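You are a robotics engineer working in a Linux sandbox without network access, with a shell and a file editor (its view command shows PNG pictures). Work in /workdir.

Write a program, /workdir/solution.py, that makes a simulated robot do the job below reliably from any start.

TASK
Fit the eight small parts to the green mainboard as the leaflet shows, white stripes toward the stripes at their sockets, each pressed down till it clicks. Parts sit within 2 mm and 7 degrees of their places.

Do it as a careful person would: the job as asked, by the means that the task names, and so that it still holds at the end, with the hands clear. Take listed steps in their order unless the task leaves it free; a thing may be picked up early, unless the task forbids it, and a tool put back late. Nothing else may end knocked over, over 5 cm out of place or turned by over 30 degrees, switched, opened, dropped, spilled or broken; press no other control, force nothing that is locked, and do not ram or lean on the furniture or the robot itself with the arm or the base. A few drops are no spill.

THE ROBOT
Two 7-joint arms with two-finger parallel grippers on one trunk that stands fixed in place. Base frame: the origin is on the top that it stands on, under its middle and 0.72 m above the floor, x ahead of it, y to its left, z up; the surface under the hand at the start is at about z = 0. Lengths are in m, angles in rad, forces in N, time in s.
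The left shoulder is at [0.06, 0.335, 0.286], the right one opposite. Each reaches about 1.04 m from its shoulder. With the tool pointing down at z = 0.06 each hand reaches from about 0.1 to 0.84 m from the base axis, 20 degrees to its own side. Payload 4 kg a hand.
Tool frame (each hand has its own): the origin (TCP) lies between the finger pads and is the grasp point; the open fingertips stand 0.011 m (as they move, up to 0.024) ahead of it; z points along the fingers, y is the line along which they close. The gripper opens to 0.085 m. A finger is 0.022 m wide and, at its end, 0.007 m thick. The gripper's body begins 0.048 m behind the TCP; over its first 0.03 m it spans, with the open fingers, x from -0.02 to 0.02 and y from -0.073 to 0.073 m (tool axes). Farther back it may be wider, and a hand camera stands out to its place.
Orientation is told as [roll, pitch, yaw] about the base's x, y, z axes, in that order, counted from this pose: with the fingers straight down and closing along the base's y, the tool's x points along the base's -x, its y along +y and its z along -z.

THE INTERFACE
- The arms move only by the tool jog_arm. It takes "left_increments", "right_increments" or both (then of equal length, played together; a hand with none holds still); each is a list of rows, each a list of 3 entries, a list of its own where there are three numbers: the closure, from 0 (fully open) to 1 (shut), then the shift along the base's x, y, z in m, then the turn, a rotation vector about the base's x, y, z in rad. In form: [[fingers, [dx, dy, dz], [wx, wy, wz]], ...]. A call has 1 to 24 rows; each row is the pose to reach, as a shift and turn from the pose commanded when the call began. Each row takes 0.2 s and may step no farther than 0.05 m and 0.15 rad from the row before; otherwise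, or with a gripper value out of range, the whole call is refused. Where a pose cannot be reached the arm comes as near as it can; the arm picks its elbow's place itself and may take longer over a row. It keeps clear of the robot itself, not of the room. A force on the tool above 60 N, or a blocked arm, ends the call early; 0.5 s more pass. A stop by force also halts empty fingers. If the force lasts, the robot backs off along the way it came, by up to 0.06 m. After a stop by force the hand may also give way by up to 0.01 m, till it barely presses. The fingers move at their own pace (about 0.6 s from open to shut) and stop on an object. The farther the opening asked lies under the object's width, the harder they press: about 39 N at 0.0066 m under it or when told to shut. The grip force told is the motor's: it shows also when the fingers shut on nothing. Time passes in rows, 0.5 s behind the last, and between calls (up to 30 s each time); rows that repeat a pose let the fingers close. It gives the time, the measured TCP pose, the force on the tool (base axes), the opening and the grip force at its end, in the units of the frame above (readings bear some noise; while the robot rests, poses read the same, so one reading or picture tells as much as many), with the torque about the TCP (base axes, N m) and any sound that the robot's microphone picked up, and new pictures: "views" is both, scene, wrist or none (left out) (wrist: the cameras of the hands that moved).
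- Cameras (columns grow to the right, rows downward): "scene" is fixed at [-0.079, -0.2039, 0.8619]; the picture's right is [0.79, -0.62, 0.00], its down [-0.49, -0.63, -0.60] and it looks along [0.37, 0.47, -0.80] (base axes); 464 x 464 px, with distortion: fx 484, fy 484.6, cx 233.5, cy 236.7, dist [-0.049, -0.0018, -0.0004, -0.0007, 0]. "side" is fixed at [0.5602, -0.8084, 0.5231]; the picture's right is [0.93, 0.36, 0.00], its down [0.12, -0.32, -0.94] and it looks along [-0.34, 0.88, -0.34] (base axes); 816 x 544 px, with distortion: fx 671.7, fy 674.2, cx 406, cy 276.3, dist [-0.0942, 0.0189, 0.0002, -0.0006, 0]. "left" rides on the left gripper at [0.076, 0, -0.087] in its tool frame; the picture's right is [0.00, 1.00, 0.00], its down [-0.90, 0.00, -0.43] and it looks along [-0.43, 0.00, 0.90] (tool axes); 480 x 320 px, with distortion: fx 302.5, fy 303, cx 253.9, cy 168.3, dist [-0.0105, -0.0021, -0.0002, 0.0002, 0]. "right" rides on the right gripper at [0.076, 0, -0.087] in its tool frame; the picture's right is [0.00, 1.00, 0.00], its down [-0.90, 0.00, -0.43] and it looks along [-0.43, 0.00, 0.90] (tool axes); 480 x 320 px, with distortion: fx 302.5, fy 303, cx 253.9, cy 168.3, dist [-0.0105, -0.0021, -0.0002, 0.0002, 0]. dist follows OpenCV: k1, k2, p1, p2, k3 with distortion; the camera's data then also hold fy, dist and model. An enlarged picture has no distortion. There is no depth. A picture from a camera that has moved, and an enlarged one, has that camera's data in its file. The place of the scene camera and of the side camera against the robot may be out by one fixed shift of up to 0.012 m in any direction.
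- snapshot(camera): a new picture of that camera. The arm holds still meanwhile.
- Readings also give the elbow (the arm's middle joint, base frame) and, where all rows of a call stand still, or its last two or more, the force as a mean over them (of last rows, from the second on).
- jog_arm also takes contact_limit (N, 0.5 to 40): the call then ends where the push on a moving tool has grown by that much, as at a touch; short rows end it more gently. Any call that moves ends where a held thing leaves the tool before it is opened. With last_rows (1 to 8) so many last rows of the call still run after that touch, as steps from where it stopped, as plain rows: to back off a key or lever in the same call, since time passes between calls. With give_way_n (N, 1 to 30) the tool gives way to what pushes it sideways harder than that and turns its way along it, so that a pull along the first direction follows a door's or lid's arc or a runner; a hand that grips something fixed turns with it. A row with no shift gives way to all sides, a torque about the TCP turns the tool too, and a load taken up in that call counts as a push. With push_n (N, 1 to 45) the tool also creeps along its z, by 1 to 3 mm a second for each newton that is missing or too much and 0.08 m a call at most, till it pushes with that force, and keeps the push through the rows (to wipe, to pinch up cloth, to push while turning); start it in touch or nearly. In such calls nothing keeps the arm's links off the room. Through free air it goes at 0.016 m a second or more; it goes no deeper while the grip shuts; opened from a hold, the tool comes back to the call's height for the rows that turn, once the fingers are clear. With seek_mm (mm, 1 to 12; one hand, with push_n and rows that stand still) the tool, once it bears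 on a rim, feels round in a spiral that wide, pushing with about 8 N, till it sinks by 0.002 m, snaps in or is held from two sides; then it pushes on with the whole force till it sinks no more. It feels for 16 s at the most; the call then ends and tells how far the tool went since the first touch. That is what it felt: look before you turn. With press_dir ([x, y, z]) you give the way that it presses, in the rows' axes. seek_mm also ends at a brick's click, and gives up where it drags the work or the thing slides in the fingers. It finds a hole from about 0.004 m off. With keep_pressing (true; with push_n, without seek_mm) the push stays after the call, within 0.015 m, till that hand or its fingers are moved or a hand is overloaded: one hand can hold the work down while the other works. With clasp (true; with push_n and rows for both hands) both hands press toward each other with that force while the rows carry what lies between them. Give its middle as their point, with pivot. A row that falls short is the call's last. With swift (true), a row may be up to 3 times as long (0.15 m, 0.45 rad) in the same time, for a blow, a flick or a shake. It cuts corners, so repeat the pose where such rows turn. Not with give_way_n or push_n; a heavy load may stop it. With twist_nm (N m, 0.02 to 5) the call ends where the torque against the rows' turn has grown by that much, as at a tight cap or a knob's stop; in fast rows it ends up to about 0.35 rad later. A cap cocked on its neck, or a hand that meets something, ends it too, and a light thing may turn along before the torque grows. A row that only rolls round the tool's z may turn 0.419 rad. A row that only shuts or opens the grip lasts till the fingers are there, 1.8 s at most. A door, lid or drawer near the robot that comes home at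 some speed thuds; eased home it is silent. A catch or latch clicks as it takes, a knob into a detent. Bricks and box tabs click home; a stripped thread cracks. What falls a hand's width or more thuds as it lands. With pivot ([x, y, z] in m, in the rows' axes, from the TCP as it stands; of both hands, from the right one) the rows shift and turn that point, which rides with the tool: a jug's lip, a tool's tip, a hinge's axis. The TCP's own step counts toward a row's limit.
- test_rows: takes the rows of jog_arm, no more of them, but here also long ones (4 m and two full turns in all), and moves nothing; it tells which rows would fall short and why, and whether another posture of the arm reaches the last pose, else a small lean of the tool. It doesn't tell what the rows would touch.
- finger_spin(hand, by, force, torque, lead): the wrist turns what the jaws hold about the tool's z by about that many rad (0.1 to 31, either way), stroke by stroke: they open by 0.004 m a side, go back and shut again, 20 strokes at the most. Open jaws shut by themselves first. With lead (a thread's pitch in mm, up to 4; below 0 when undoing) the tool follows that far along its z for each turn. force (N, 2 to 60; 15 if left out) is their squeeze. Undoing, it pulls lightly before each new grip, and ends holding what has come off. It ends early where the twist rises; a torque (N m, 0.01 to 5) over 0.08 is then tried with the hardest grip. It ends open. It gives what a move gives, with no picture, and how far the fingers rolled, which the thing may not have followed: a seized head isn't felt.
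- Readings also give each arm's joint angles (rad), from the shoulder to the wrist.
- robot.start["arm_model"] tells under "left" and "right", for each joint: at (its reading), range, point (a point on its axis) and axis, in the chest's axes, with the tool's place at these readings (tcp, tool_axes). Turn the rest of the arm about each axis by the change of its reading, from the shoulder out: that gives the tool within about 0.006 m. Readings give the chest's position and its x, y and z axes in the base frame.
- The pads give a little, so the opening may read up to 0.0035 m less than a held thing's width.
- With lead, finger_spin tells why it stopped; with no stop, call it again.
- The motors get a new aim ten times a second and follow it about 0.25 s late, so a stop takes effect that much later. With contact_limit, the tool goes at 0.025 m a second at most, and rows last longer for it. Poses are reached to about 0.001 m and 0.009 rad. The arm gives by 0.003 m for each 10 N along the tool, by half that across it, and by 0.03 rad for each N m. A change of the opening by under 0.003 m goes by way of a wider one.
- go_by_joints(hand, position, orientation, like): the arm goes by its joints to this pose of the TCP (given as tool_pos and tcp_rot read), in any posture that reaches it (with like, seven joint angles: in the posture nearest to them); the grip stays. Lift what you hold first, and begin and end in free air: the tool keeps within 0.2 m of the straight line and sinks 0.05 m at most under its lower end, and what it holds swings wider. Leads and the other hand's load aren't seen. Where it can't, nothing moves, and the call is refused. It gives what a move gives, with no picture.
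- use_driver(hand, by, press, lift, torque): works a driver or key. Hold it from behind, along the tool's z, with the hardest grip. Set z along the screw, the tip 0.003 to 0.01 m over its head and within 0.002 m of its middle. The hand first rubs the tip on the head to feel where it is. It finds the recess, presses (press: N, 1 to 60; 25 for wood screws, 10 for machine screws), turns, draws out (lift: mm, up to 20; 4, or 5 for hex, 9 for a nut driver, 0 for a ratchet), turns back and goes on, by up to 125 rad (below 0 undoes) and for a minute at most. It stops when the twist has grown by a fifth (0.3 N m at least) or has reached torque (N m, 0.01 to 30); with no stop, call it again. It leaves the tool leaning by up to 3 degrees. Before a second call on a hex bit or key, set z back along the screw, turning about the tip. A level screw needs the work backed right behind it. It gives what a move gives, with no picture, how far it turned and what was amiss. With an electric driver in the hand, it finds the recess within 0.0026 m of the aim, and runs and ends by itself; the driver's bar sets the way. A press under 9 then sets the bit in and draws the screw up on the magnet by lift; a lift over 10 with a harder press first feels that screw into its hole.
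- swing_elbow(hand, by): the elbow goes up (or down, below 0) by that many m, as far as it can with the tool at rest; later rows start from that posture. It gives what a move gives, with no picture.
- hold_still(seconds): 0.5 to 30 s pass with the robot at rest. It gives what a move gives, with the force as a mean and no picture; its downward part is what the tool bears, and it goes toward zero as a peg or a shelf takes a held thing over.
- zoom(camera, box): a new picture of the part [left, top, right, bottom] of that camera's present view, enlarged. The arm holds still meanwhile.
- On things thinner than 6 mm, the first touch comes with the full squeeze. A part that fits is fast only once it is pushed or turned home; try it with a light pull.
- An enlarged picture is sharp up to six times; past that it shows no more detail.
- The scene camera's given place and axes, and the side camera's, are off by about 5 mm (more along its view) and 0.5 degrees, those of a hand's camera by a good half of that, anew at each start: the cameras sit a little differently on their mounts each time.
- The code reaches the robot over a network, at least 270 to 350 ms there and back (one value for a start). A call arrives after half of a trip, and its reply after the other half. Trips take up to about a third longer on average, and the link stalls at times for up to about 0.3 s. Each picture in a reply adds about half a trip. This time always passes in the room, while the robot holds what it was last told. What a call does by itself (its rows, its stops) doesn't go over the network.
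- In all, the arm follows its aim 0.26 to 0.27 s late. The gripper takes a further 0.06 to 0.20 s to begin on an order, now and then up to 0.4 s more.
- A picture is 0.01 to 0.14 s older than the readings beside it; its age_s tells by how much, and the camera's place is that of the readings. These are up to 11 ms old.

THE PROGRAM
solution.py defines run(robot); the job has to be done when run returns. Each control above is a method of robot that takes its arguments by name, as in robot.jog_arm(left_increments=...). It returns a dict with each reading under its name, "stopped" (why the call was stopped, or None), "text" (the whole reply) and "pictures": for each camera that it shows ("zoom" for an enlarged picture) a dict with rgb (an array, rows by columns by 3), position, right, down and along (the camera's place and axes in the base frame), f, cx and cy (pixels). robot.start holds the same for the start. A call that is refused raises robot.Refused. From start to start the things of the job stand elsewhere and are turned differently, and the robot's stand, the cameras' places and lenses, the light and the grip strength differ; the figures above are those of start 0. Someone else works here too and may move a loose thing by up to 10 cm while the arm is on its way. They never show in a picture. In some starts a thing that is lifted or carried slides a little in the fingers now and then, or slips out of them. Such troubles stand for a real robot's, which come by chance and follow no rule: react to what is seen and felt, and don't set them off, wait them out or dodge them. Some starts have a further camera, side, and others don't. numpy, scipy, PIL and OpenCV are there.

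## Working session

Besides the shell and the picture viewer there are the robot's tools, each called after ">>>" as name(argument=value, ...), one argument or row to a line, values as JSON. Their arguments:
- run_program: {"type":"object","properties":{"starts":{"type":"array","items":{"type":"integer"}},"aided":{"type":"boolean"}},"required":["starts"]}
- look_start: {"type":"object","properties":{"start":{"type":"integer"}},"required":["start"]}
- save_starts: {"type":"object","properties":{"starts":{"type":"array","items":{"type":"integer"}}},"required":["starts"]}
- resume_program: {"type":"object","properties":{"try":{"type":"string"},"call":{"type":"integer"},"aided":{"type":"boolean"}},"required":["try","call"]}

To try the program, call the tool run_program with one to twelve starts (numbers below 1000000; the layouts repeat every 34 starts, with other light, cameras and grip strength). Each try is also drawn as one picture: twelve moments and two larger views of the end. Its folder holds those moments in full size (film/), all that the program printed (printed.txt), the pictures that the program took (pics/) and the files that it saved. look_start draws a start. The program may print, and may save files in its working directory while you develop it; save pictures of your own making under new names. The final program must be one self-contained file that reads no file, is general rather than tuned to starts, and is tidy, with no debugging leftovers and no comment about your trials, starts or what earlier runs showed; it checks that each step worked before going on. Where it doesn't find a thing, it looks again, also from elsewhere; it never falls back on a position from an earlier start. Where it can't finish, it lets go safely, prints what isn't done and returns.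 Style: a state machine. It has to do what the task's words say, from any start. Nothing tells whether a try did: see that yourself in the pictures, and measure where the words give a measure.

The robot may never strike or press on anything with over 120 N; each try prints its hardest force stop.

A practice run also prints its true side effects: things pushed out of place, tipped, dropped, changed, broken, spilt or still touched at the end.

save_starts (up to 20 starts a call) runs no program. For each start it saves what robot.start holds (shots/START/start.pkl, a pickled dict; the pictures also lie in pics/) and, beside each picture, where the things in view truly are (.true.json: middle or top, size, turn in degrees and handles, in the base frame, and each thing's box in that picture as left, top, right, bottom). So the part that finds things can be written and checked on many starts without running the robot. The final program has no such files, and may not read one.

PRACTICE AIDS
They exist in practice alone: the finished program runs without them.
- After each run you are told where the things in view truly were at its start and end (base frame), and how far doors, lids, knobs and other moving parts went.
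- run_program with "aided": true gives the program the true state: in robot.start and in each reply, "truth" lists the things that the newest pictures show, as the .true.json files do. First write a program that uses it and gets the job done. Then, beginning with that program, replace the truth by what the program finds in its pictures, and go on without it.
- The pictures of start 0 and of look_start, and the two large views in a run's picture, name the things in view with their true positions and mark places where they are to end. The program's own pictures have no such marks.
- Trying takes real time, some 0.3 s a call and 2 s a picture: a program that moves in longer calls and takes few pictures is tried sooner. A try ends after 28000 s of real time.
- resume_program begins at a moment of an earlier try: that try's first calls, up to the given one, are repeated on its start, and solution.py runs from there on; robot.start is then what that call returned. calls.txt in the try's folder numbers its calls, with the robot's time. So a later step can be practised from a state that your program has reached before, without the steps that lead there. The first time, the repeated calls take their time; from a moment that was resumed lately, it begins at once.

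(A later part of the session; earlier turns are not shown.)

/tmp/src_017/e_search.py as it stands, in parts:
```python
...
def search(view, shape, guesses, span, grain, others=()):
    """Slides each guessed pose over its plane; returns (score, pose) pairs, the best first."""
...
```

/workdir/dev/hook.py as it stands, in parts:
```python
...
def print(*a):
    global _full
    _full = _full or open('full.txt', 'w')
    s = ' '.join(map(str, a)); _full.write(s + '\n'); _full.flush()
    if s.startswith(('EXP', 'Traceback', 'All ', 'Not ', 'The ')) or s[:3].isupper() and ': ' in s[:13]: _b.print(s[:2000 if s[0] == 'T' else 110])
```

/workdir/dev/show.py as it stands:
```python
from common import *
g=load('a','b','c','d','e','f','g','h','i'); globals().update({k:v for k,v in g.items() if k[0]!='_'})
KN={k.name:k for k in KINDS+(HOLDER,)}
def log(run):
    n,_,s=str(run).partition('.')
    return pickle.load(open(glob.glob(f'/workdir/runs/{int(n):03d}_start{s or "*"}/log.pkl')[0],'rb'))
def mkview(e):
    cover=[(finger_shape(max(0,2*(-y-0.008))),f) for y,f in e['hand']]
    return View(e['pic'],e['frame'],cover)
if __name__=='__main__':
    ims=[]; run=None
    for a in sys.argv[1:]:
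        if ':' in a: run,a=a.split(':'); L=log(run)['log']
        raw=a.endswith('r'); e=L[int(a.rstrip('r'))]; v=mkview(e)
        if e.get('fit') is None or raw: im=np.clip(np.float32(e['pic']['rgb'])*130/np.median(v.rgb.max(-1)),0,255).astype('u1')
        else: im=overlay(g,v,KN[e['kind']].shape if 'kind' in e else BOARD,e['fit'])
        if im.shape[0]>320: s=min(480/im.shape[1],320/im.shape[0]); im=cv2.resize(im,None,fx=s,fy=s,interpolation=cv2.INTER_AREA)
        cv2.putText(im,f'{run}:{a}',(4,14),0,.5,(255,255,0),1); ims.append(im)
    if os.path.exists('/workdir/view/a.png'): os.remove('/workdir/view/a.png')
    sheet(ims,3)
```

```bash
cd /workdir && cat > dev/after.sh <<'E'
#!/bin/sh
# after.sh RUN START FROMPATTERN NLINES
f=$(ls -d /workdir/runs/$(printf %03d $1)_start$2)/full.txt
n=$(grep -n -m1 -E "$3" $f | cut -d: -f1); n=$((n>${5:-6}?n-${5:-6}:1))
tail -n +$n $f | grep -v "spots \[\|^RECOVER t\|^CHOOSE t\|^RELEASE t\|^CHECK t\|refit_board" | sed -E 's/ cpu[0-9]+//; s/\[[0-9.]+s\] //; s/ +/ /g; s/0\.018000000000000002/.018/; s/stopped in row.*//; s/ module//; s/locate_//' | cut -c1-175 | head -$4
E
chmod +x dev/after.sh; dev/after.sh 18 27 "EXP drop" 95
```

```text
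 part #48 driver at [325. 315. 12.] [0.0] -> c [324.7 315.1 11.5] -0. ] yaw -63.8 tilt 0.0 a 0.74
GRASP t308.8
LIFT t320.7
 held #50 d [ 0.18 -0.25 0.18] rot [ 0.002 0.006 -0.004] a 0.61 | c [336.4 320.1 85.7] .2] yaw -63.5 tilt 0.4 prior c [336.5 320.4 85.8]
CARRY t325.0
EXP drop driver share 0.83 at [269. 365. 129.] over board False
CARRY: induced drop
SURVEY t333.0
 part #53 driver at [171. 295. 11.] [.018, 0.026] -> c None a 0.00
 part #57 driver at [105. 197. 11.] [0.0] -> c [108.3 192.9 10.5] 2.6] yaw 43.9 tilt 100.5 a 0.42
 plan_transfer driver left socket 2 cost 3.8 (1, 60, 1) tilt 60/60 tip [-4.8 1.6 20.7] goal [230.9 334.7 19.2] yaw -90.1 tilt 0.2
REACH t355.1
 part #58 driver at [107. 650. 12.] [0.0] -> c [106.6 649.2 11.6] 0. ] yaw 35.1 tilt 0.0 a 0.79
GRASP t395.2
LIFT t407.5
 held #60 d [-0.75 -0.08 -0.17] rot [ 0.007 -0.007 0.007] a 0.69 | c [133.9 669.2 68.5] 6.9] yaw 35.5 tilt 0.7 prior c [133.4 668.9 69. ]
CARRY t411.6
ALIGN t424.2
 t425.2 jog {'contact_limit': 5} err [ -0.8 -34.6 43.5] rot 0.002 F [0.0, -0.8, 0.4] w 0.0 
ALIGN: the hand was stopped on its way to the socket
SURVEY t427.1
 part #63 driver at [235. 303. 12.] [.018, 0.026] -> c [233.2 300.7 39.2] 27.6] yaw -89.3 tilt 0.4 a 0.75
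 plan_transfer driver left socket 2 cost 1.3 (0, 330, 1) tilt 30/30 tip [ 0. -1.3 15.5] goal [230.9 334.7 19.2] yaw -90.1 tilt 0.2
REACH t436.6
 part #64 driver at [233. 301. 39.] [.018, 0.026] -> c [232.2 301.1 38.2] 26.7] yaw -89.3 tilt 0.9 a 0.66
GRASP t457.9
LIFT t471.2
 held #66 d [-0.3 -0.22 -0.69] rot [-0.01 0.017 0.004] a 0.66 | c [253.7 300.7 111.1] .5] yaw -89.2 tilt 0.3 prior c [253.7 300.5 110.3]
CARRY t475.2
ALIGN t477.4
 held #67 d [ 0.07 0.04 -0.07] rot [-0. -0.002 -0.002] a 0.70 | c [231.7 334.7 45.1] .5] yaw -89.9 tilt 0.1 prior c [231.6 334.7 45. ]
INSERT t484.6
 t488.6 jog {'push_n': 25, 'seek_mm': 3} err [ 0.5 0.5 -9.4] rot 0.022 F [-0.3, 1.3, 1.1] w 0.0152 snap [0.0003, 0.0001, -0.0049] 
 seated? #68 [-0.3 -0.2 0.5] [-0.017 0.004 0.001] a 0.77
 plan_transfer driver right socket None cost 11.6 (0, 110, 1) tilt 10/10 tip [ 0. 8.1 12.1] goal [ 68.2 155.1 12.7] yaw -90.1 tilt 100.5
CALIBRATE t492.7
 t505.4 joints {} err [-0.1 0.2 0.4] rot 0.002 F [-0.4, -0.1, -0.2] w 0.0173 [ 0.17 -0. 0.18 0. -0. 0. 0.01]
 calibrate_mount mount [-0.9 2.3 0.3] [ 1.2 -3.2 8.8] board [205.1 354.9 -0. ] yaw -90.7 tilt 0.1 scatter [1.5 1.9 1.5 0.9]
 plan_transfer driver right socket None cost 9.3 (0, 110, 1) tilt 10/10 tip [ 0. 8.1 12.1] goal [ 66.4 156.4 12.7] yaw -90.7 tilt 100.5
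REACH t553.8
 part #73 driver at [108. 193. 11.] [0.0] -> c [109.2 191.3 9.5] 1] yaw -135.1 tilt 113.3 a 0.44
 plan_transfer driver right socket None cost 9.9 (0, 240, -1) tilt 7/7 tip [ 0. -7.9 12.4] goal [ 70.2 148.9 14.1] yaw 134.3 tilt 113.3
REACH t568.4
 part #75 driver at [109. 191. 10.] [0.0] -> c [109.4 191.1 9.5] 1] yaw -135.1 tilt 113.3 a 0.45
GRASP t580.2
LIFT t594.4
 held #77 d [ 0.13 -0.26 0.14] rot [0.009 0.002 0.003] a 0.77 | c [112.9 187.5 86.9] yaw -135.2 tilt 113.1 prior c [113.1 187.6 87. ]
CARRY t598.7
SET_DOWN t607.2
 held #78 d [ 0.16 -0. -0.29] rot [-0. -0.001 -0.003] a 0.79 | c [ 74.6 153.9 86.8] ] yaw 134.5 tilt 113.2 prior c [ 74.5 153.8 86.5]
 t614.2 jog {'contact_limit': 2} err [-0.1 -0.2 1.9] rot 0.003 F [-0.3, -0.5, 1.0] w 0.0153 
REFIND t618.1
 part #79 driver at [ 78. 156. 10.] [0.0] -> c [ 78.3 156.3 9.5] .1] yaw 134.6 tilt 113.3 a 0.55
 plan_transfer driver right socket None cost 6.5 (0, 280, -1) tilt 33/58 tip [ 0. -5.1 8.3] goal [ 77.1 156.3 3.4] yaw -90.6 tilt 21.7
REACH t618.1
 part #80 driver at [ 78. 156. 10.] [0.0] -> c [ 78.4 156.7 9.5] .1] yaw 134.5 tilt 113.3 a 0.51
GRASP t630.9
LIFT t647.8
 held #82 d [-0.49 -0.46 -0.44] rot [-0.014 -0. -0.011] a 0.69 | c [ 92.8 171.1 80.3] ] yaw 135.4 tilt 113.3 prior c [ 93.2 170.9 79.6]
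CARRY t651.9
SET_DOWN t663.5
 held #83 d [ 0.13 0.11 -0.14] rot [-0.003 0.01 -0.004] a 0.65 | c [106.9 156.6 72. ] 2] yaw -90.7 tilt 21.2 prior c [106.8 156.5 71.8]
 t667.3 jog {'contact_limit': 4} err [4.3 0.3 6.7] rot 0.007 F [0.7, -0.2, 0.5] w 0.0 
REFIND t671.3
 part #84 driver at [ 73. 156. 14.] [0.0] -> c None a 0.00
SURVEY t671.3
 part #86 driver at [159. 155. 12.] [0.0] -> c [163.5 154.3 9.5] .1] yaw -91.7 tilt 113.3 a 0.56
 plan_transfer driver right socket None cost 6.8 (0, 290, -1) tilt 43/48 tip [ 0. -3.7 7.8] goal [152.4 180.5 3.4] yaw -90.6 tilt 21.7
REACH t677.1
 part #87 driver at [164. 154. 10.] [0.0] -> c [163.4 155.5 9.5] .1] yaw -92.0 tilt 113.3 a 0.63
GRASP t697.5
LIFT t714.0
 held #89 d [-0.14 -0.26 -0.8 ] rot [0.002 0.005 0.005] a 0.77 | c [137.6 157.4 76.7] ] yaw -92.4 tilt 113.0 prior c [138.1 157.6 76. ]
CARRY t718.0
SET_DOWN t736.7
 held #90 d [ 0.11 0.01 -0.09] rot [-0.002 0.01 0.002] a 0.59 | c [178. 180.1 78. ] 2] yaw -91.0 tilt 21.0 prior c [178. 180.1 77.8]
 t743.9 jog {'contact_limit': 2} err [-0.7 0. 1.6] rot 0.006 F [-1.2, 0.7, 1.4] w 0.0151 
REFIND t747.5
 part #91 driver at [148. 181. 14.] [0.0] -> c [154.9 180.4 11.6] 0. ] yaw -90.5 tilt 0.0 a 0.73
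 plan_transfer driver right socket 1 cost 1.7 (1, 10, 1) tilt 10/10 tip [-2.9 1.6 13.3] goal [231.3 372.6 19.6] yaw -90.7 tilt 0.1
REACH t747.5
 part #92 driver at [155. 180. 12.] [0.0] -> c [154.3 180.6 11.6] 0. ] yaw -90.5 tilt 0.0 a 0.75
GRASP t760.6
LIFT t771.9
 held #94 d [ 0.23 -0.19 0.21] rot [0.005 0.012 0.006] a 0.64 | c [154.4 173.1 86.5] . ] yaw -90.8 tilt 0.8 prior c [154.6 172.8 86.7]
CARRY t776.0
 t781.8 joints {} err [-0.5 -0. 0.4] rot 0.003 F [0.4, -0.4, -0.1] w 0.0 stopped (right hand): the held thing left the tool; the commanded pose is now the measured [ 0.01 0. 0
CARRY: a move was stopped: stopped (right hand): the held thing left the tool; the commanded pose is now the measured one
SURVEY t783.6
 part #96 driver at [293. 336. 12.] [0.0] -> c [295.8 330.3 10.6] 2.7] yaw 12.0 tilt 100.5 a 0.54
 plan_transfer driver left socket None cost 9.3 (0, 60, 1) tilt 40/41 tip [ 0. -7.5 6.5] goal [153.1 180.9 3. ] yaw -0.6 tilt 18.6
REACH t792.5
 t822.2 joints {} err [-0.4 0.6 0.3] rot 0.004 F [-0.4, 0.4, -0.3] w 0.0847 [ 0.45 -0.02 0.44 0.01 0.01 -0. -0. ]
 part #97 driver at [296. 330. 11.] [0.0] -> c None a 0.00
 part #99 power connector at [245. 88. 11.] [0.0] -> c [243.8 87.3 10.5] 0. ] yaw -135.4 tilt 0.0 a 0.63
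```

```bash
cd /workdir && dev/after.sh 18 5 "EXP drop" 100
```

```text
 part #28 driver at [172. 322. 12.] [0.0] -> c [171.7 322. 11.5] -0. ] yaw 73.4 tilt 0.0 a 0.70
GRASP t239.7
LIFT t251.0
 held #30 d [-0.03 -0.36 0.05] rot [0.004 0.005 0.011] a 0.62 | c [184.2 317.6 85.5] 3.9] yaw 72.8 tilt 0.4 prior c [184.2 317.2 85.5]
CARRY t255.2
EXP drop driver share 0.50 at [210. 172. 110.] over board False
CARRY: induced drop
SURVEY t266.4
 part #32 driver at [300. 214. 12.] [0.0] -> c [295. 212.2 7.6] 8.1] yaw 32.8 tilt 92.9 a 0.56
 plan_transfer driver left socket None cost 6.9 (1, 50, 1) tilt 43/34 tip [ 0.4 1.6 19.3] goal [203.4 -95.3 1.8] yaw -0.5 tilt 15.7
CALIBRATE t270.9
 t296.5 joints {} err [-0.4 0.3 0.3] rot 0.007 F [0.2, -0.6, -0.1] w 0.0845 [ 0.45 -0.01 0.46 0.01 -0. 0. 0. ]
 t310.8 joints {} err [0.2 0.5 0.1] rot 0.006 F [-0.2, 0.6, -0.9] w 0.085 [-0.15 0. -0.15 -0. 0.01 -0. -0. ]
 calibrate_mount mount [-0.9 -2. 1.5] [-1.4 -2.9 5.7] board [205. 55.1 -0.2] yaw -90.4 tilt 0.2 scatter [0.8 0.6 1.1 1.9]
 plan_transfer driver left socket None cost 5.1 (1, 60, 1) tilt 33/44 tip [-1. 1.6 20.6] goal [203.8 -95. 1.8] yaw -0.4 tilt 15.7
REACH t342.6
 part #37 driver at [295. 212. 8.] [0.0] -> c [295.4 213.9 7.5] 8.1] yaw 33.0 tilt 92.9 a 0.51
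 part #39 power connector at [71. 73. 11.] [0.0] -> c [68.3 70.9 10.5] -0. ] yaw -99.2 tilt 0.0 a 0.61
GRASP t352.8
 t371.2 jog {'contact_limit': 3} err [ 0.4 -0.3 0.6] rot 0.005 F [0.1, 1.1, 0.8] w 0.0225 
LIFT t372.8
 held #40 d [ 0.05 0.18 -0.21] rot [-0.002 -0.008 -0.008] a 0.57 | c [312.8 225.8 79.1] .8] yaw 34.8 tilt 93.5 prior c [312.5 225.8 79. ]
CARRY t376.8
 t385.1 joints {} err [ 51.6 149.9 23.1] rot 1.609 F [-0.1, -0.3, 0.9] w 0.0 stopped (left hand): the held thing left the tool; the commanded pose is now the measured [-0.11 -
CARRY: a move was stopped: stopped (left hand): the held thing left the tool; the commanded pose is now the measured one
SURVEY t386.7
 part #42 driver at [315. 58. 12.] [0.0] -> c [310.6 60.1 7.6] 8.1] yaw 142.3 tilt 92.9 a 0.36
 plan_transfer driver left socket None cost 5.3 (1, 290, -1) tilt 23/54 tip [ 2.5 1.6 21.5] goal [203.8 -95.1 1.8] yaw -135.4 tilt 15.7
REACH t394.3
 part #43 driver at [311. 60. 8.] [0.0] -> c [310.9 60.7 7.6] 8.1] yaw 143.4 tilt 92.9 a 0.63
GRASP t417.2
LIFT t435.4
 held #45 d [-0.17 -0.43 -0.1 ] rot [-0.004 -0.018 0.001] a 0.54 | c [324.8 51.1 80.3] 1] yaw 146.6 tilt 93.8 prior c [324.6 50.7 80.1]
CARRY t439.7
 t450.2 joints {} err [ 0.2 -0.1 -0.3] rot 0.000 F [-0.3, -0.2, 0.2] w 0.0001 thud [-0.04 0.01 -0.05 -0.01 0. 0.03 0.02]
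 t451.2 joints {} err [ 142.7 -173.2 83. ] rot 0.715 F [1.5, -0.4, 0.3] w 0.0001 stopped (left hand): the held thing left the tool; the commanded pose is now the measured [ 0.
CARRY: a move was stopped: stopped (left hand): the held thing left the tool; the commanded pose is now the measured one
SURVEY t452.8
 part #48 driver at [ 359. -324. 12.] [0.0] -> c [ 360.2 -321.9 10.5] 6] yaw -157.0 tilt 100.5 a 0.51
 plan_transfer driver left socket None cost 9.6 (0, 120, 1) tilt 20/20 tip [0. 7.2 8.5] goal [192.7 -94.9 12.7] yaw -90.4 tilt 100.5
REACH t464.0
 part #49 driver at [ 360. -322. 11.] [0.0] -> c [ 363. -322.5 7.6] 8.2] yaw -67.4 tilt 92.9 a 0.24
 part #51 driver at [ 363. -324. 12.] [0.0] -> c [ 363.1 -322.5 7.6] 8.2] yaw -67.7 tilt 92.9 a 0.24
 part #52 relay at [ 363. -324. 12.] [0.0] -> c [ 362.8 -321.6 16.5] 0. ] yaw 112.7 tilt 0.0 a 0.04
REACH: the driver is no longer where it was
SURVEY t494.9
 part #54 driver at [ 365. -324. 12.] [0.0] -> c [ 362.5 -321.8 7.6] 8.2] yaw -67.5 tilt 92.9 a 0.14
 part #61 driver at [175. -7. 12.] [.018, 0.026] -> c None a 0.00
SURVEY: no driver was found
SURVEY t585.0
 part #71 driver at [175. -7. 12.] [.018, 0.026] -> c None a 0.00
SURVEY: no driver was found
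CALIBRATE t724.0
 calibrate_mount mount [-0.8 3. 0.1] [ 3.1 0.7 12.4] board [204.9 54.9 -0.3] yaw -90.7 tilt 0.1 scatter [1. 1.3 0.2 0.9]
 leaflet [489. -5. 133.] [420.1 -5.2 1.7] yaw -89.3 tilt 62.5 a 0.40
SURVEY t765.1
 part #92 fuse holder at [173. 197. 12.] [0.0] -> c [171.9 205.9 6.5] 0. ] yaw -90.8 tilt 0.0 a 0.70
 part #93 power connector at [73. 72. 12.] [0.0] -> c [70.6 73.7 10.5] 0. ] yaw -100.3 tilt 0.0 a 0.55
 part #94 processor at [ 34. 181. 12.] [0.0] -> c [ 29.2 189. 10. ] 0. ] yaw -146.6 tilt 0.0 a 0.56
 part #95 relay at [318. 168. 12.] [0.0] -> c [322.9 167.2 16.5] 0. ] yaw 8.9 tilt 0.0 a 0.44
 part #96 driver at [174. -7. 12.] [.018, 0.026] -> c None a 0.00
 part #97 motor connector at [ 67. -63. 11.] [0.0] -> c [ 71. -57.1 10.5] 0. ] yaw 138.1 tilt 0.0 a 0.71
 part #99 flat fuse at [229. 353. 12.] [0.0] -> c [225.7 355.3 2.1] 1.7] yaw 50.2 tilt 87.1 a 0.71
 t870.2 joints {} err [0.2 0.3 0.4] rot 0.005 F [-0.1, -1.1, -0.1] w 0.0845 [ 0.2 -0. 0.2 0. 0. 0. -0. ]
 part #108 driver at [ 360. -325. 12.] [0.0] -> c [ 359.5 -322.6 10.5] 6] yaw -157.5 tilt 100.5 a 0.44
 plan_transfer driver right socket None cost 11.1 (0, 130, 1) tilt 30/30 tip [ 0. 4.8 12.6] goal [195.1 -87. 12.7] yaw -135.7 tilt 100.5
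REACH t870.2
 part #109 driver at [ 359. -323. 11.] [0.0] -> c [ 362.7 -326.9 11.5] 0. ] yaw -156.9 tilt 0.0 a 0.32
 plan_transfer driver right socket 2 cost 2.6 (0, 30, 1) tilt 30/30 tip [ 0. -0.1 15.8] goal [230.6 34.5 19.2] yaw -90.7 tilt 0.1
REACH t901.0
 part #111 driver at [ 363. -327. 12.] [0.0] -> c [ 363.6 -327.6 11.5] 0. ] yaw -157.3 tilt 0.0 a 0.30
 part #113 driver at [ 364. -325. 12.] [0.0] -> c [ 367.5 -324.5 7.6] 8.1] yaw 20.7 tilt 92.9 a 0.16
 part #114 relay at [ 362. -325. 12.] [0.0] -> c [ 355. -322. 16.5] -0.] yaw -153.8 tilt 0.0 a 0.06
REACH: the driver is no longer where it was
SURVEY t910.2
 part #116 driver at [ 364. -325. 12.] [0.0] -> c [ 360.8 -322.1 10.6] 6] yaw -158.2 tilt 100.5 a 0.54
 plan_transfer driver right socket None cost 11.0 (0, 130, 1) tilt 30/30 tip [ 0. 4.8 12.6] goal [195.1 -87. 12.7] yaw -135.7 tilt 100.5
REACH t930.9
 part #117 driver at [ 361. -322. 11.] [0.0] -> c [ 362.8 -321.8 7.6] 8.1] yaw -67.7 tilt 92.9 a 0.15
 part #119 driver at [ 364. -325. 12.] [0.0] -> c [ 363.1 -326.6 11.5] 0. ] yaw -158.4 tilt 0.0 a 0.32
REACH: the driver is no longer where it was
 plan_transfer driver right socket 2 cost 3.3 (0, 30, -1) tilt 30/30 tip [ 0. 2.5 17.3] goal [230.6 34.5 19.2] yaw -90.7 tilt 0.1
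REACH t950.1
 part #120 driver at [ 363. -327. 12.] [0.0] -> c [ 361. -322. 10.6] 7] yaw -157.1 tilt 100.5 a 0.58
 plan_transfer driver right socket None cost 11.3 (0, 130, -1) tilt 30/30 tip [ 0. -0.3 12.3] goal [195.1 -87. 12.7] yaw -135.7 tilt 100.5
REACH t976.0
 part #122 driver at [ 361. -322. 11.] [0.0] -> c [ 361.1 -321.8 10.6] 7] yaw -157.1 tilt 100.5 a 0.57
GRASP t989.3
LIFT t1003.8
 held #124 d [-0.64 -0.33 0.17] rot [-0.011 -0.024 0.002] a 0.64 | c [ 352.6 -303.7 83.3] ] yaw -157.0 tilt 99.2 prior c [ 352.6 -302.9 83.1]
CARRY t1007.8
SET_DOWN t1011.7
 held #125 d [-0.12 -0.04 0.23] rot [-0.005 -0.018 0.003] a 0.63 | c [189.7 -81.3 82.7] ] yaw -135.6 tilt 99.5 prior c [189.6 -81.1 82.8]
 t1018.8 jog {'contact_limit': 2} err [-0.9 -0.5 2.5] rot 0.004 F [1.3, 1.0, 0.2] w 0.0155 
REFIND t1022.8
 part #126 driver at [203. -95. 11.] [0.0] -> c [202.2 -95. 10.6] 7] yaw -135.2 tilt 100.5 a 0.66
 plan_transfer driver right socket None cost 5.4 (0, 60, -1) tilt 40/41 tip [ 0. 2. 19.4] goal [202.7 -95.5 3. ] yaw 134.3 tilt 18.7
REACH t1022.8
 part #127 driver at [202. -95. 11.] [0.0] -> c [200.7 -95.9 7.6] 8.1] yaw 134.8 tilt 92.9 a 0.21
 part #129 driver at [205. -97. 12.] [0.0] -> c [200.7 -96. 7.6] 8.1] yaw 134.9 tilt 92.9 a 0.21
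```

```bash
cd /workdir && export OMP_NUM_THREADS=1 OPENBLAS_NUM_THREADS=1; python3 dev/show.py 18.5:49 54 109 117 120 127 18.27:57 97r 96; dev/after.sh 18 27 "#97" 60 0 | grep "part #" | head -20
```

```text
 part #97 driver at [296. 330. 11.] [0.0] -> c None a 0.00
 part #99 power connector at [245. 88. 11.] [0.0] -> c [243.8 87.3 10.5] 0. ] yaw -135.4 tilt 0.0 a 0.63
 part #101 driver at [293. 336. 12.] [0.0] -> c [295.8 333. 11.6] 1] yaw -169.4 tilt 180.0 a 0.28
 part #102 driver at [170. 293. 12.] [.018, 0.026] -> c None a 0.00
 part #117 power connector at [244. 87. 11.] [0.0] -> c [245.5 88.2 10.5] 0. ] yaw -135.3 tilt 0.0 a 0.61
 part #119 processor at [252. 527. 10.] [0.0] -> c [251.8 527.4 10. ] -0. ] yaw -67.9 tilt 0.0 a 0.57
 part #120 flat fuse at [336. 480. 2.] [0.0] -> c [336. 480. 2.1] 1.7] yaw 0.9 tilt 87.1 a 0.37
 part #121 driver at [277. 310. 12.] [0.0, np.float64(0.006)] -> c [294.5 330.4 10.7] 2.8] yaw 12.6 tilt 100.6 a 0.61
 part #122 driver at [295. 330. 11.] [0.0] -> c [292.9 330.9 7.6] 8.1] yaw 103.1 tilt 92.9 a 0.22
 part #124 driver at [293. 336. 12.] [0.0] -> c [292.8 330.6 7.6] 8.1] yaw 103.0 tilt 92.9 a 0.22
 part #126 driver at [293. 336. 12.] [0.0] -> c [295.9 330.7 7.6] 8.1] yaw -78.9 tilt 92.9 a 0.23
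 part #140 driver at [293. 336. 12.] [0.0] -> c [294.8 331.3 10.6] 2.7] yaw 12.4 tilt 100.5 a 0.59
 part #141 driver at [295. 331. 11.] [0.0] -> c None a 0.00
 part #143 power connector at [246. 88. 11.] [0.0] -> c [243.2 88.7 10.5] 0. ] yaw -135.6 tilt 0.0 a 0.62
 part #145 driver at [293. 336. 12.] [0.0] -> c [295.7 332.9 11.6] 1] yaw -169.4 tilt 180.0 a 0.25
 part #148 driver at [170. 295. 12.] [.018, 0.026] -> c None a 0.00
 part #166 flat fuse at [333. 473. 12.] [0.0] -> c [335.9 479. 2.1] 1.7] yaw 0.3 tilt 87.1 a 0.71
 part #167 driver at [293. 335. 12.] [0.0] -> c [295. 336.7 11.6] 3.1] yaw 12.4 tilt 180.0 a 0.37
 part #168 fuse holder at [171. 499. 12.] [0.0] -> c [170. 505.1 6.5] 0. ] yaw -90.1 tilt 0.0 a 0.65
 part #169 relay at [295. 369. 12.] [0.0] -> c [288.2 371.5 16.5] 0. ] yaw 65.8 tilt 0.0 a 0.12
```

View /workdir/view/a.png

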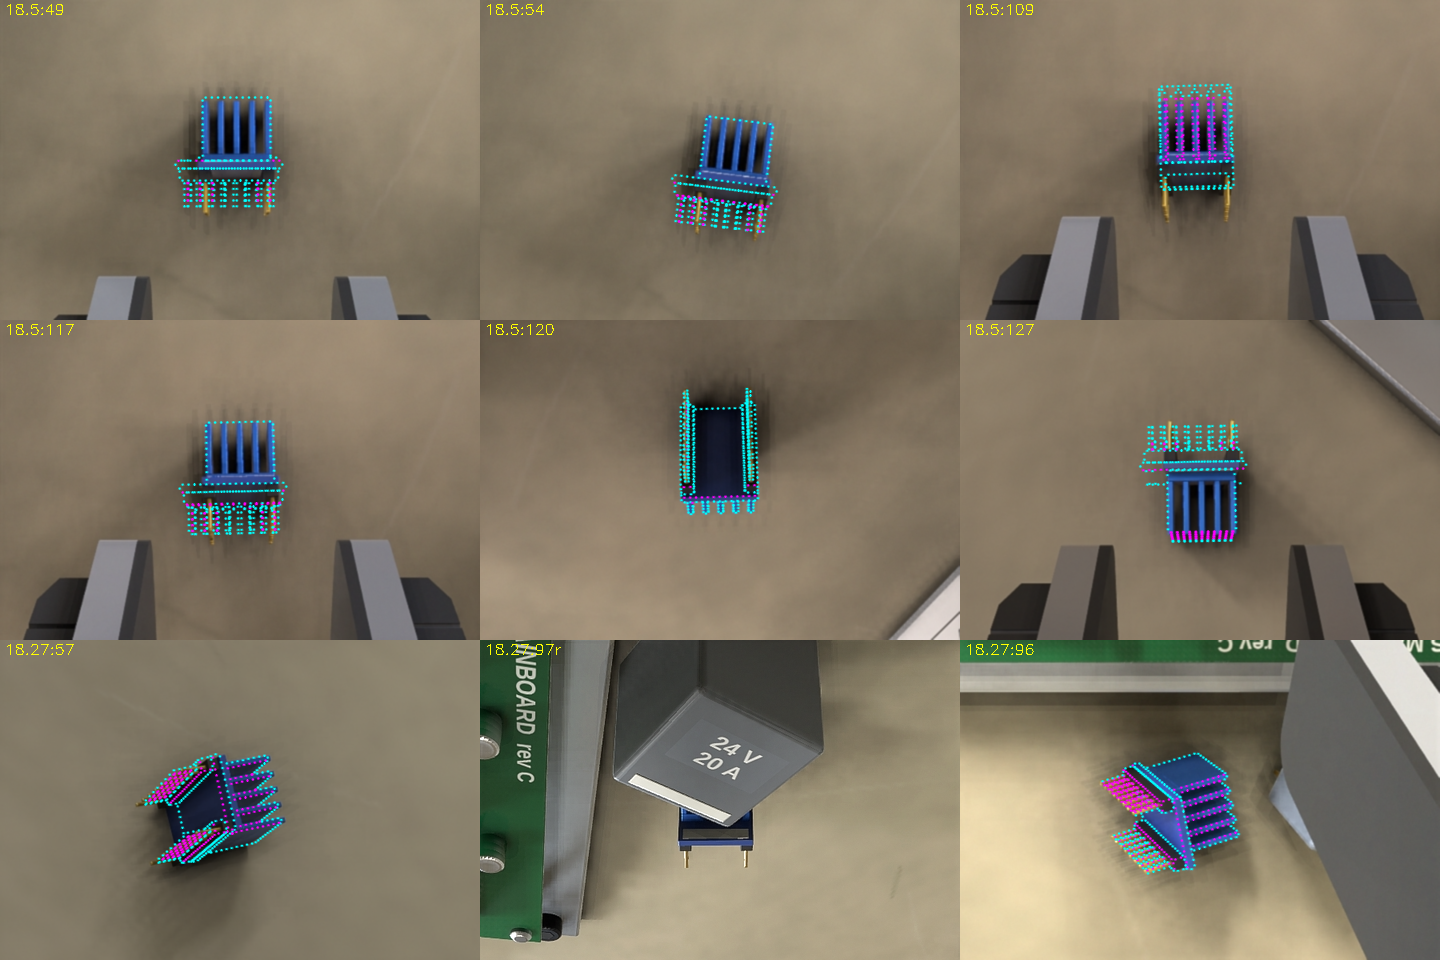

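```bash
cd /workdir && cat > dev/drops.py <<'E'
import glob,re,os,sys,collections
tot=collections.Counter(); 
for d in sorted(glob.glob('/workdir/runs/0*_start*')):
    r=int(d.split('/')[-1][:3])
    if r<int(sys.argv[1]) or r in (12,13,14): continue
    f=d+('/full.txt' if os.path.exists(d+'/full.txt') else '/printed.txt')
    L=open(f).read().split('\n'); seq=[]; plan=None; cur=None
    for l in L:
        m=re.search(r'plan_transfer \S+ (\w\w\w).*? (left|right) socket (\w+) cost \S+ \((\d), (\d+), (-?1)\) tilt (\d+)/(\d+) tip (\[.*?\])',l)
        if m: plan=m
        if l.startswith('LIFT t'): cur=dict(k=plan[1],ax='xyz'[int(plan[4])],t=plan[7],tip=plan[9],ev=''); seq.append(cur)
        if cur is None: continue
        if l.startswith('EXP drop'): cur['ev']+='I'; cur=None; continue
        m=re.search(r' w (0\.\d+)',l)
        if ('left the tool' in l or 'left its place' in l or (m and float(m[1])<0.002)): cur['ev']+='D'; cur=None; continue
        m=re.search(r'locate_held.* d \[(.*?)\] rot \[(.*?)\]',l)
        if m and (max(abs(float(x)) for x in m[1].split())>2 or max(abs(float(x)) for x in m[2].split())>0.1): cur['ev']+='s'
        if l.startswith(('RELEASE','RECOVER')): cur=None
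    for c in seq: tot[c['k'],c['ax'],'n']+=1; tot[c['k'],c['ax'],'D']+='D' in c['ev']; tot[c['k'],c['ax'],'s']+='s' in c['ev']
    print(d[-11:].replace('_start','.').lstrip('s/'),' '.join(('.' if not c['ev'] else f"{c['k']}{c['ax']}{c['t']}:{c['ev']}") for c in seq))
for k in sorted({k[:2] for k in tot}): print(k,[tot[k+(e,)] for e in 'nDs'],end='; ')
E
python3 dev/drops.py 11
```

```text
011.1 . . . . . . . .
011.16 . . . . . . . . . .
011.18 . . . . . . . . .
011.2 . . . . . flax47:D . . . . . . . . . . . . . . . .
011.23 . . . . . . . . .
011.28 . . . . . . flax57:D
011.33 . . . . . . . . .
011.5 drix0:D . . drix0:s . . . . . .
015.12 . . . . . . . . .
015.19 . . . . . . . . . .
015.20 . . . . . . . .
015.24 . drix30:s . . . . . .
015.3 . . . . . . . .
015.31 . . . . . . . . .
016.40 . . . . . . . . .
016.41 . . . . . . . . .
016.42 . . . . . flax23:s . . .
016.44 . . . . . . flax57:D . . .
016.45 . . . . . . . . .
016.47 . . . . . . . motx30:ss
016.48 . . . . . . . . .
016.49 . . . . . . flax57:D . . . .
016.51 . . . . . . . . .
016.55 . drix20:D .
016.59 . drix10:s . . .
016.60 . . . . . . . . .
017.47 . . . . . . . . .
017.50 . . . . . . . . .
017.55 . . . . . . . motx0:s .
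017.59 . . . . . . . .
018.27 . drix20:I driy60:D . . drix33:D . driy10:D
018.29 . . . . prox30:I . . . flax47:ssD flax3:D
018.30 drix10:I . . . prox30:I . . . . flax17:I . . . .
018.32 . . . prox20:I . . . relx0:I . . motx0:I . powx0:I .
018.5 . . drix20:I driy33:D driy23:D .
018.8 . . . proy40:I prox60:D . relx10:I . rely40:D . . . . . . motx0:D . .
('dri', 'x') [98, 3, 3]; ('dri', 'y') [24, 4, 0]; ('fla', 'x') [72, 6, 2]; ('fla', 'z') [1, 0, 0]; ('mot', 'x') [26, 1, 2]; ('mot', 'y') [5, 0, 0]; ('pow', 'x') [24, 0, 0]; ('pow', 'y') [7, 0, 0]; ('pro', 'x') [30, 1, 0]; ('pro', 'y') [13, 0, 0]; ('rel', 'x') [26, 0, 0]; ('rel', 'y') [15, 1, 0]; 
```

```bash
cd /workdir && dev/after.sh 18 29 "INSERT: the flat" 42 16; echo; dev/after.sh 18 27 "SURVEY: there is no free" 14 8
```

```text
 held #70 d [ 0.03 -0.01 0.16] rot [ 0.004 0.077 -0.007] a 0.67 | c [259.1 34.9 65.3] 1] yaw -45.1 tilt 82.8 prior c [259. 34.9 65.5]
CARRY t622.6
ALIGN t631.8
 held #71 d [-0.3 0.11 2.41] rot [ 0.002 0.252 -0.002] a 0.53 | c [225.4 222. 40.2] .] yaw -89.9 tilt 14.2 prior c [226.5 221.8 42.3]
 held #72 d [-0.06 -0.26 0.02] rot [ 0. 0.002 -0.002] a 0.44 | c [227. 221.8 42.1] .6] yaw -89.8 tilt 0.0 prior c [227. 222. 42.1]
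INSERT t640.9
 t649.8 jog {'push_n': 25, 'seek_mm': 3} err [ 4.6 -0.4 -21.6] rot 0.043 F [0.6, 0.4, 1.2] w 0.0189 [0.0035, 0.0001, -0.011] 
ALIGN t655.5
 held #73 d [-5.58 0.14 -1.08] rot [ 0.001 -0.016 -0.001] a 0.59 | c [232.3 222. 41.8] .3] yaw -89.8 tilt 1.1 prior c [226.7 221.9 42.8]
 held #74 d [-0.03 0.09 0.03] rot [ 0.002 -0.002 -0.002] a 0.59 | c [227. 222.5 42.7] .2] yaw -89.9 tilt 0.4 prior c [227. 222.5 42.8]
INSERT t660.7
 t676.0 jog {'push_n': 32, 'seek_mm': 4} err [ 11.7 -3.1 -23.5] rot 0.040 F [2.6, 3.9, 7.2] w 0.0189 [0.0109, -0.0033, -0.0069] 
ALIGN t682.7
 held #75 d [0.12 0.05 0.14] rot [-0.001 0.024 0.001] a 0.38 | c [226. 221.8 43. ] .5] yaw -89.8 tilt 1.1 prior c [226.2 221.8 43.1]
INSERT t687.0
 t696.2 jog {'push_n': 39, 'seek_mm': 5} err [ 0.6 1.5 -18.7] rot 0.009 F [1.2, 0.6, 0.6] w 0.0 [0.0009, 0.0011, -0.0002] 
INSERT: the flat fuse has left its place in the fingers
SURVEY t700.3
 part #77 flat fuse at [167. 189. 11.] [0.0] -> c [160.5 188.5 2.1] 1.7] yaw 127.5 tilt 87.1 a 0.61
 plan_transfer flat fuse right socket None cost 8.8 (0, 270, 1) tilt 3/3 tip [ 0. -1. 12.2] goal [261.3 61.9 1.7] yaw -45.1 tilt 87.1
REACH t704.6
 part #78 flat fuse at [161. 189. 2.] [0.0] -> c [161. 188.4 2.2] 1.7] yaw 126.8 tilt 87.1 a 0.75
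GRASP t737.2
LIFT t749.1
 held #80 d [ 0.19 -0.13 -0.3 ] rot [-0.001 -0.007 0.001] a 0.65 | c [159.1 186.5 79. ] 5] yaw 126.8 tilt 86.7 prior c [159.2 186.7 78.8]
CARRY t753.5
 t762.5 joints {} err [-1.3 1.7 -0.4] rot 0.051 F [-1.1, 0.2, -0.3] w 0.0 stopped (right hand): the held thing left the tool; the commanded pose is now the measured [ 0. -0. 0
CARRY: a move was stopped: stopped (right hand): the held thing left the tool; the commanded pose is now the measured one
SURVEY t764.4
 part #82 flat fuse at [213. 109. 11.] [0.0, np.float64(0.006)] -> c [215.2 110.3 7.1] 6.6] yaw -95.7 tilt 87.0 a 0.68
 plan_transfer None
CHOOSE: no way was found to take the flat fuse
SURVEY t770.4
 part #84 flat fuse at [213. 111. 11.] [0.0, np.float64(0.006)] -> c [215.4 110.5 2.7] 2.2] yaw -95.2 tilt 86.5 a 0.70
 plan_transfer None
CHOOSE: no way was found to take the flat fuse
SURVEY t776.4
 part #86 flat fuse at [213. 111. 11.] [0.0, np.float64(0.006)] -> c [215.5 110.2 2.6] 2.4] yaw -95.0 tilt 89.2 a 0.69
 plan_transfer None
CHOOSE: no way was found to take the flat fuse
SURVEY t781.0
 part #88 flat fuse at [213. 111. 11.] [0.0, np.float64(0.006)] -> c [215.4 110.4 2.6] 2.4] yaw -95.1 tilt 88.8 a 0.68

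SURVEY: there is no free route
SURVEY t1107.6
 part #140 driver at [293. 336. 12.] [0.0] -> c [294.8 331.3 10.6] 2.7] yaw 12.4 tilt 100.5 a 0.59
 plan_transfer driver left socket None cost 11.1 (0, 60, 1) tilt 40/41 tip [ 0. -7.5 6.5] goal [153.1 180.9 3. ] yaw -0.6 tilt 18.6
REACH t1143.0
 part #141 driver at [295. 331. 11.] [0.0] -> c None a 0.00
 part #143 power connector at [246. 88. 11.] [0.0] -> c [243.2 88.7 10.5] 0. ] yaw -135.6 tilt 0.0 a 0.62
REACH: the driver is no longer where it was
SURVEY t1163.6
 part #145 driver at [293. 336. 12.] [0.0] -> c [295.7 332.9 11.6] 1] yaw -169.4 tilt 180.0 a 0.25
 part #148 driver at [170. 295. 12.] [.018, 0.026] -> c None a 0.00
SURVEY: there is no free route
CALIBRATE t1246.3
 calibrate_mount mount [0.4 0. 0.4] [-0.5 -1. -0. ] board [205. 355. -0.] yaw -90.2 tilt 0.1 scatter [0.7 0.5 1.2 0.7]
```

```bash
cd /workdir && dev/after.sh 18 8 "EXP drop relay" 110 0
```

```text
EXP drop relay share 0.80 at [308. 155. 127.] over board True
CARRY: induced drop
SURVEY t577.7
 part #59 relay at [375. 168. 12.] [0.0] -> c [377. 170.7 16.5] . ] yaw -92.3 tilt 179.8 a 0.41
 plan_transfer relay left socket None cost 9.2 (1, 150, 1) tilt 30/34 tip [-5. 0. 17.1] goal [285.2 60.5 25.2] yaw -135.6 tilt 115.8
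REACH t581.2
 part #60 relay at [377. 171. 17.] [0.0] -> c [375.7 170.9 16.5] . ] yaw -92.3 tilt 179.8 a 0.53
GRASP t617.6
LIFT t632.7
 held #62 d [-0.31 0.13 0.3 ] rot [-0.013 0.002 0.002] a 0.64 | c [374.5 153.6 90.8] ] yaw -92.0 tilt 179.8 prior c [374.6 153.2 90.9]
CARRY t637.0
SET_DOWN t646.0
 held #63 d [ 0.17 0.02 -0.23] rot [-0.005 0.003 -0.001] a 0.53 | c [290.2 66.4 88.3] yaw -135.4 tilt 115.6 prior c [290.2 66.4 88.1]
 t653.0 jog {'contact_limit': 2} err [-0.7 -0.6 2.2] rot 0.005 F [-0.1, 0.5, 0.4] w 0.0261 
REFIND t657.3
 part #64 relay at [275. 50. 18.] [0.0] -> c [272. 47.2 12. ] . ] yaw -133.8 tilt 90.0 a 0.20
SURVEY t657.3
 part #66 relay at [277. 49. 12.] [0.0] -> c [277.3 52.7 12. ] 2. ] yaw 136.4 tilt 90.0 a 0.23
 part #67 relay at [209. 187. 12.] [.018, 0.026] -> c None a 0.00
 part #68 relay at [259. 147. 12.] [.018, 0.026] -> c None a 0.00
 part #69 relay at [203. 127. 12.] [.018, 0.026] -> c None a 0.00
 part #72 relay at [299. 131. 12.] [.018, 0.026] -> c [314.3 134.4 38.4] .4] yaw -179.5 tilt 90.0 a 0.27
 part #73 relay at [301. 153. 12.] [.018, 0.026] -> c [313.5 132.8 40. ] .6] yaw 179.6 tilt 177.6 a 0.25
 part #74 relay at [277. 125. 12.] [.018, 0.026] -> c [292.4 115. 45.4] 28.9] yaw 0.1 tilt 3.1 a 0.15
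 part #77 relay at [211. 235. 12.] [.018, 0.026] -> c [217.3 231.8 36. ] 9.9] yaw 178.8 tilt 14.1 a 0.27
 part #79 relay at [208. 289. 12.] [.018, 0.026] -> c [196.4 263. 38.5] 22.5] yaw 93.8 tilt 14.2 a 0.41
 plan_transfer relay right socket 4 cost 1.4 (0, 0, -1) tilt 14/0 tip [ 0. -0.1 26.6] goal [279.9 144.8 19.3] yaw -90.2 tilt 0.1
REACH t732.6
 t750.1 joints {} err [ 0.2 -0.1 -0.3] rot 0.001 F [-0.1, 0.0, 0.6] w 0.0852 [ 0.14 -0. 0.15 0. -0.01 0. 0.01]
 part #80 relay at [196. 263. 38.] [0.0, np.float64(0.006)] -> c [200.1 263.1 22.8] 7.5] yaw 85.1 tilt 22.4 a 0.24
 part #82 relay at [273. 203. 12.] [.018, 0.026] -> c [289.6 213.1 45.5] 9.6] yaw -89.8 tilt 15.3 a 0.19
 part #83 relay at [207. 225. 12.] [.018, 0.026] -> c None a 0.00
 part #84 relay at [265. 263. 12.] [.018, 0.026] -> c None a 0.00
 part #85 relay at [-101. 620. 11.] [0.0] -> c [-116. 608.4 12. ] 2. ] yaw 147.8 tilt 90.0 a 0.22
 part #86 relay at [267. 163. 12.] [.018, 0.026] -> c [279.2 183.5 49.6] 3.9] yaw 175.4 tilt 18.0 a 0.18
REACH: the relay is no longer where it was
SURVEY t776.3
 part #88 relay at [307. 203. 12.] [.018, 0.026] -> c None a 0.00
 part #89 relay at [208. 281. 12.] [.018, 0.026] -> c [195.5 262.1 45.1] 28.9] yaw 89.8 tilt 11.2 a 0.25
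 part #90 relay at [209. 179. 12.] [.018, 0.026] -> c None a 0.00
 part #91 relay at [207. 141. 12.] [.018, 0.026] -> c None a 0.00
 part #92 relay at [305. 237. 12.] [.018, 0.026] -> c None a 0.00
 part #93 relay at [308. 285. 12.] [.018, 0.026] -> c None a 0.00
 part #94 relay at [259. 141. 12.] [.018, 0.026] -> c None a 0.00
 part #96 relay at [275. 43. 12.] [0.0] -> c [275.7 51.9 12. ] 2. ] yaw -55.7 tilt 90.0 a 0.42
 plan_transfer relay left socket None cost 4.8 (1, 50, -1) tilt 40/38 tip [-4.7 0. 19.2] goal [279.5 55. 1.6] yaw -90.2 tilt 11.7
REACH t842.0
 t866.1 joints {} err [-0.1 -0. -0.1] rot 0.004 F [-0.4, -0.3, 0.3] w 0.0854 [ 0.31 -0.01 0.32 0.01 -0. 0. 0.01]
 part #97 relay at [276. 52. 12.] [0.0] -> c [277.3 52.9 12. ] . ] yaw -162.4 tilt 90.0 a 0.38
GRASP t876.7
LIFT t891.6
 held #99 d [ 0.13 0.07 -0.27] rot [-0.003 0.004 -0.001] a 0.69 | c [258.5 34.7 79.7] ] yaw -170.6 tilt 90.2 prior c [258.5 34.8 79.4]
CARRY t895.7
 t901.8 joints {} err [-0.2 0.2 -0.8] rot 0.026 F [0.3, 0.0, -0.1] w 0.0 stopped (left hand): the held thing left the tool; the commanded pose is now the measured [ 0. -0.01 0
CARRY: a move was stopped: stopped (left hand): the held thing left the tool; the commanded pose is now the measured one
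SURVEY t903.6
 part #101 relay at [233. 67. 12.] [0.0] -> c [238.1 65.2 13. ] . ] yaw -106.7 tilt 90.0 a 0.19
 part #102 relay at [211. 149. 12.] [.018, 0.026] -> c None a 0.00
 part #103 relay at [203. 127. 12.] [.018, 0.026] -> c None a 0.00
 part #106 power connector at [334. 223. 11.] [0.0] -> c [335.7 228.3 10.5] 0. ] yaw 130.4 tilt 0.0 a 0.64
 part #107 relay at [299. 129. 12.] [.018, 0.026] -> c [312.2 133.6 36.4] .5] yaw 176.8 tilt 167.3 a 0.22
 part #108 relay at [301. 151. 12.] [.018, 0.026] -> c [311.8 135.9 29.8] 0.8] yaw 120.3 tilt 93.5 a 0.24
 part #109 relay at [277. 125. 12.] [.018, 0.026] -> c [298.3 130.3 33.5] 5.1] yaw -94.8 tilt 95.7 a 0.17
 part #110 relay at [301. 211. 12.] [.018, 0.026] -> c None a 0.00
 part #112 relay at [295. 175. 12.] [.018, 0.026] -> c None a 0.00
 part #114 relay at [-105. 226. 11.] [0.0] -> c None a 0.00
 part #116 relay at [211. 233. 12.] [.018, 0.026] -> c [216. 231.7 38.3] .4] yaw -179.8 tilt 15.1 a 0.36
 plan_transfer relay left socket 4 cost 1.1 (0, 340, 1) tilt 24/20 tip [ 0. -2.8 20.1] goal [279.9 144.8 19.3] yaw -90.2 tilt 0.1
REACH t965.0
 part #117 relay at [216. 232. 38.] [.018, 0.026] -> c None a 0.00
 part #119 relay at [305. 209. 12.] [.018, 0.026] -> c None a 0.00
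 part #120 relay at [305. 247. 12.] [.018, 0.026] -> c None a 0.00
 part #121 relay at [217. 225. 12.] [.018, 0.026] -> c None a 0.00
 part #122 relay at [204. 291. 12.] [.018, 0.026] -> c None a 0.00
REACH: the relay is no longer where it was
SURVEY t989.0
 part #124 relay at [233. 61. 12.] [0.0] -> c [236.6 63.8 12. ] 12. ] yaw 96.0 tilt 90.0 a 0.46
 plan_transfer relay right socket None cost 5.3 (1, 50, 1) tilt 40/38 tip [-4.7 0. 19.2] goal [279.4 54.9 1.6] yaw -45.2 tilt 11.7
REACH t1006.7
 part #125 relay at [237. 64. 12.] [0.0] -> c [236.6 64.6 12. ] . ] yaw -125.5 tilt 90.0 a 0.53
GRASP t1049.0
LIFT t1066.2
 held #127 d [-0.05 -0.3 -0.02] rot [-0.004 0.012 0.003] a 0.48 | c [212.8 72.2 78.5] 4] yaw -46.8 tilt 89.4 prior c [212.9 72.5 78.5]
CARRY t1070.3
SET_DOWN t1079.9
 held #128 d [ 0.78 -0. 0.82] rot [-0.002 -0.027 0.003] a 0.46 | c [293.8 40.9 86. ] 9] yaw -45.8 tilt 13.2 prior c [294.6 40.1 86.2]
 t1087.3 jog {'contact_limit': 2} err [ 0.3 -0. 3.3] rot 0.002 F [0.2, 0.1, 0.0] w 0.0261 
REFIND t1091.4
 part #129 relay at [277. 57. 18.] [0.0] -> c [278.6 55.6 16.5] 0. ] yaw -45.4 tilt 0.0 a 0.45
 plan_transfer relay right socket 4 cost 0.2 (0, 0, 1) tilt 0/0 tip [ 0. -0.1 11.5] goal [279.9 144.8 19.3] yaw -90.2 tilt 0.1
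REACH t1091.4
 part #130 relay at [279. 56. 17.] [0.0] -> c [279.1 56. 16.5] 0. ] yaw -45.3 tilt 0.0 a 0.57
GRASP t1104.6
LIFT t1114.9
 held #132 d [-0.35 -0.31 -0.21] rot [-0.007 0.031 0.008] a 0.58 | c [278.9 54.9 95.1] .6] yaw -45.7 tilt 1.9 prior c [279.3 54.9 94.9]
CARRY t1119.0
ALIGN t1123.3
 held #133 d [ 0.26 0.08 -0.32] rot [0.001 0.001 0.003] a 0.51 | c [281.4 144.7 51. ] .4] yaw -90.3 tilt 0.4 prior c [281.2 144.8 50.7]
INSERT t1128.5
 t1146.2 jog {'push_n': 25, 'seek_mm': 3} err [ 0.6 -0. -8.3] rot 0.035 F [-4.2, -4.5, 9.7] w 0.0238 [0.0, 0.0003, -0.004] 
 t1149.2 jog {'contact_limit': 5} err [ 0.1 0.1 -12.3] rot 0.014 F [-2.5, -2.0, -0.3] w 0.0238 
ALIGN t1149.2
 t1150.5 jog {'contact_limit': 5} err [ 0.9 0.5 -12.3] rot 0.019 F [-1.8, -3.2, -1.5] w 0.0238 
ALIGN: the hand was stopped on its way to the socket
 t1151.8 jog {'contact_limit': 8} err [ -1.5 -0. -74.3] rot 0.007 F [-1.6, -2.6, 0.9] w 0.0238 
RECOVER: the held part does not come free
 t1153.5 jog {} err [ 1.3 0. -2.6] rot 0.012 F [0.5, -0.1, -0.7] w 0.0275 
SURVEY t1155.8
 part #135 relay at [301. 125. 12.] [.018, 0.026] -> c [286.5 143.5 43.5] 8] yaw -178.2 tilt 169.1 a 0.22
 part #136 relay at [209. 127. 12.] [.018, 0.026] -> c [216.7 144.6 41.5] 25. ] yaw 179.9 tilt 2.6 a 0.14
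```

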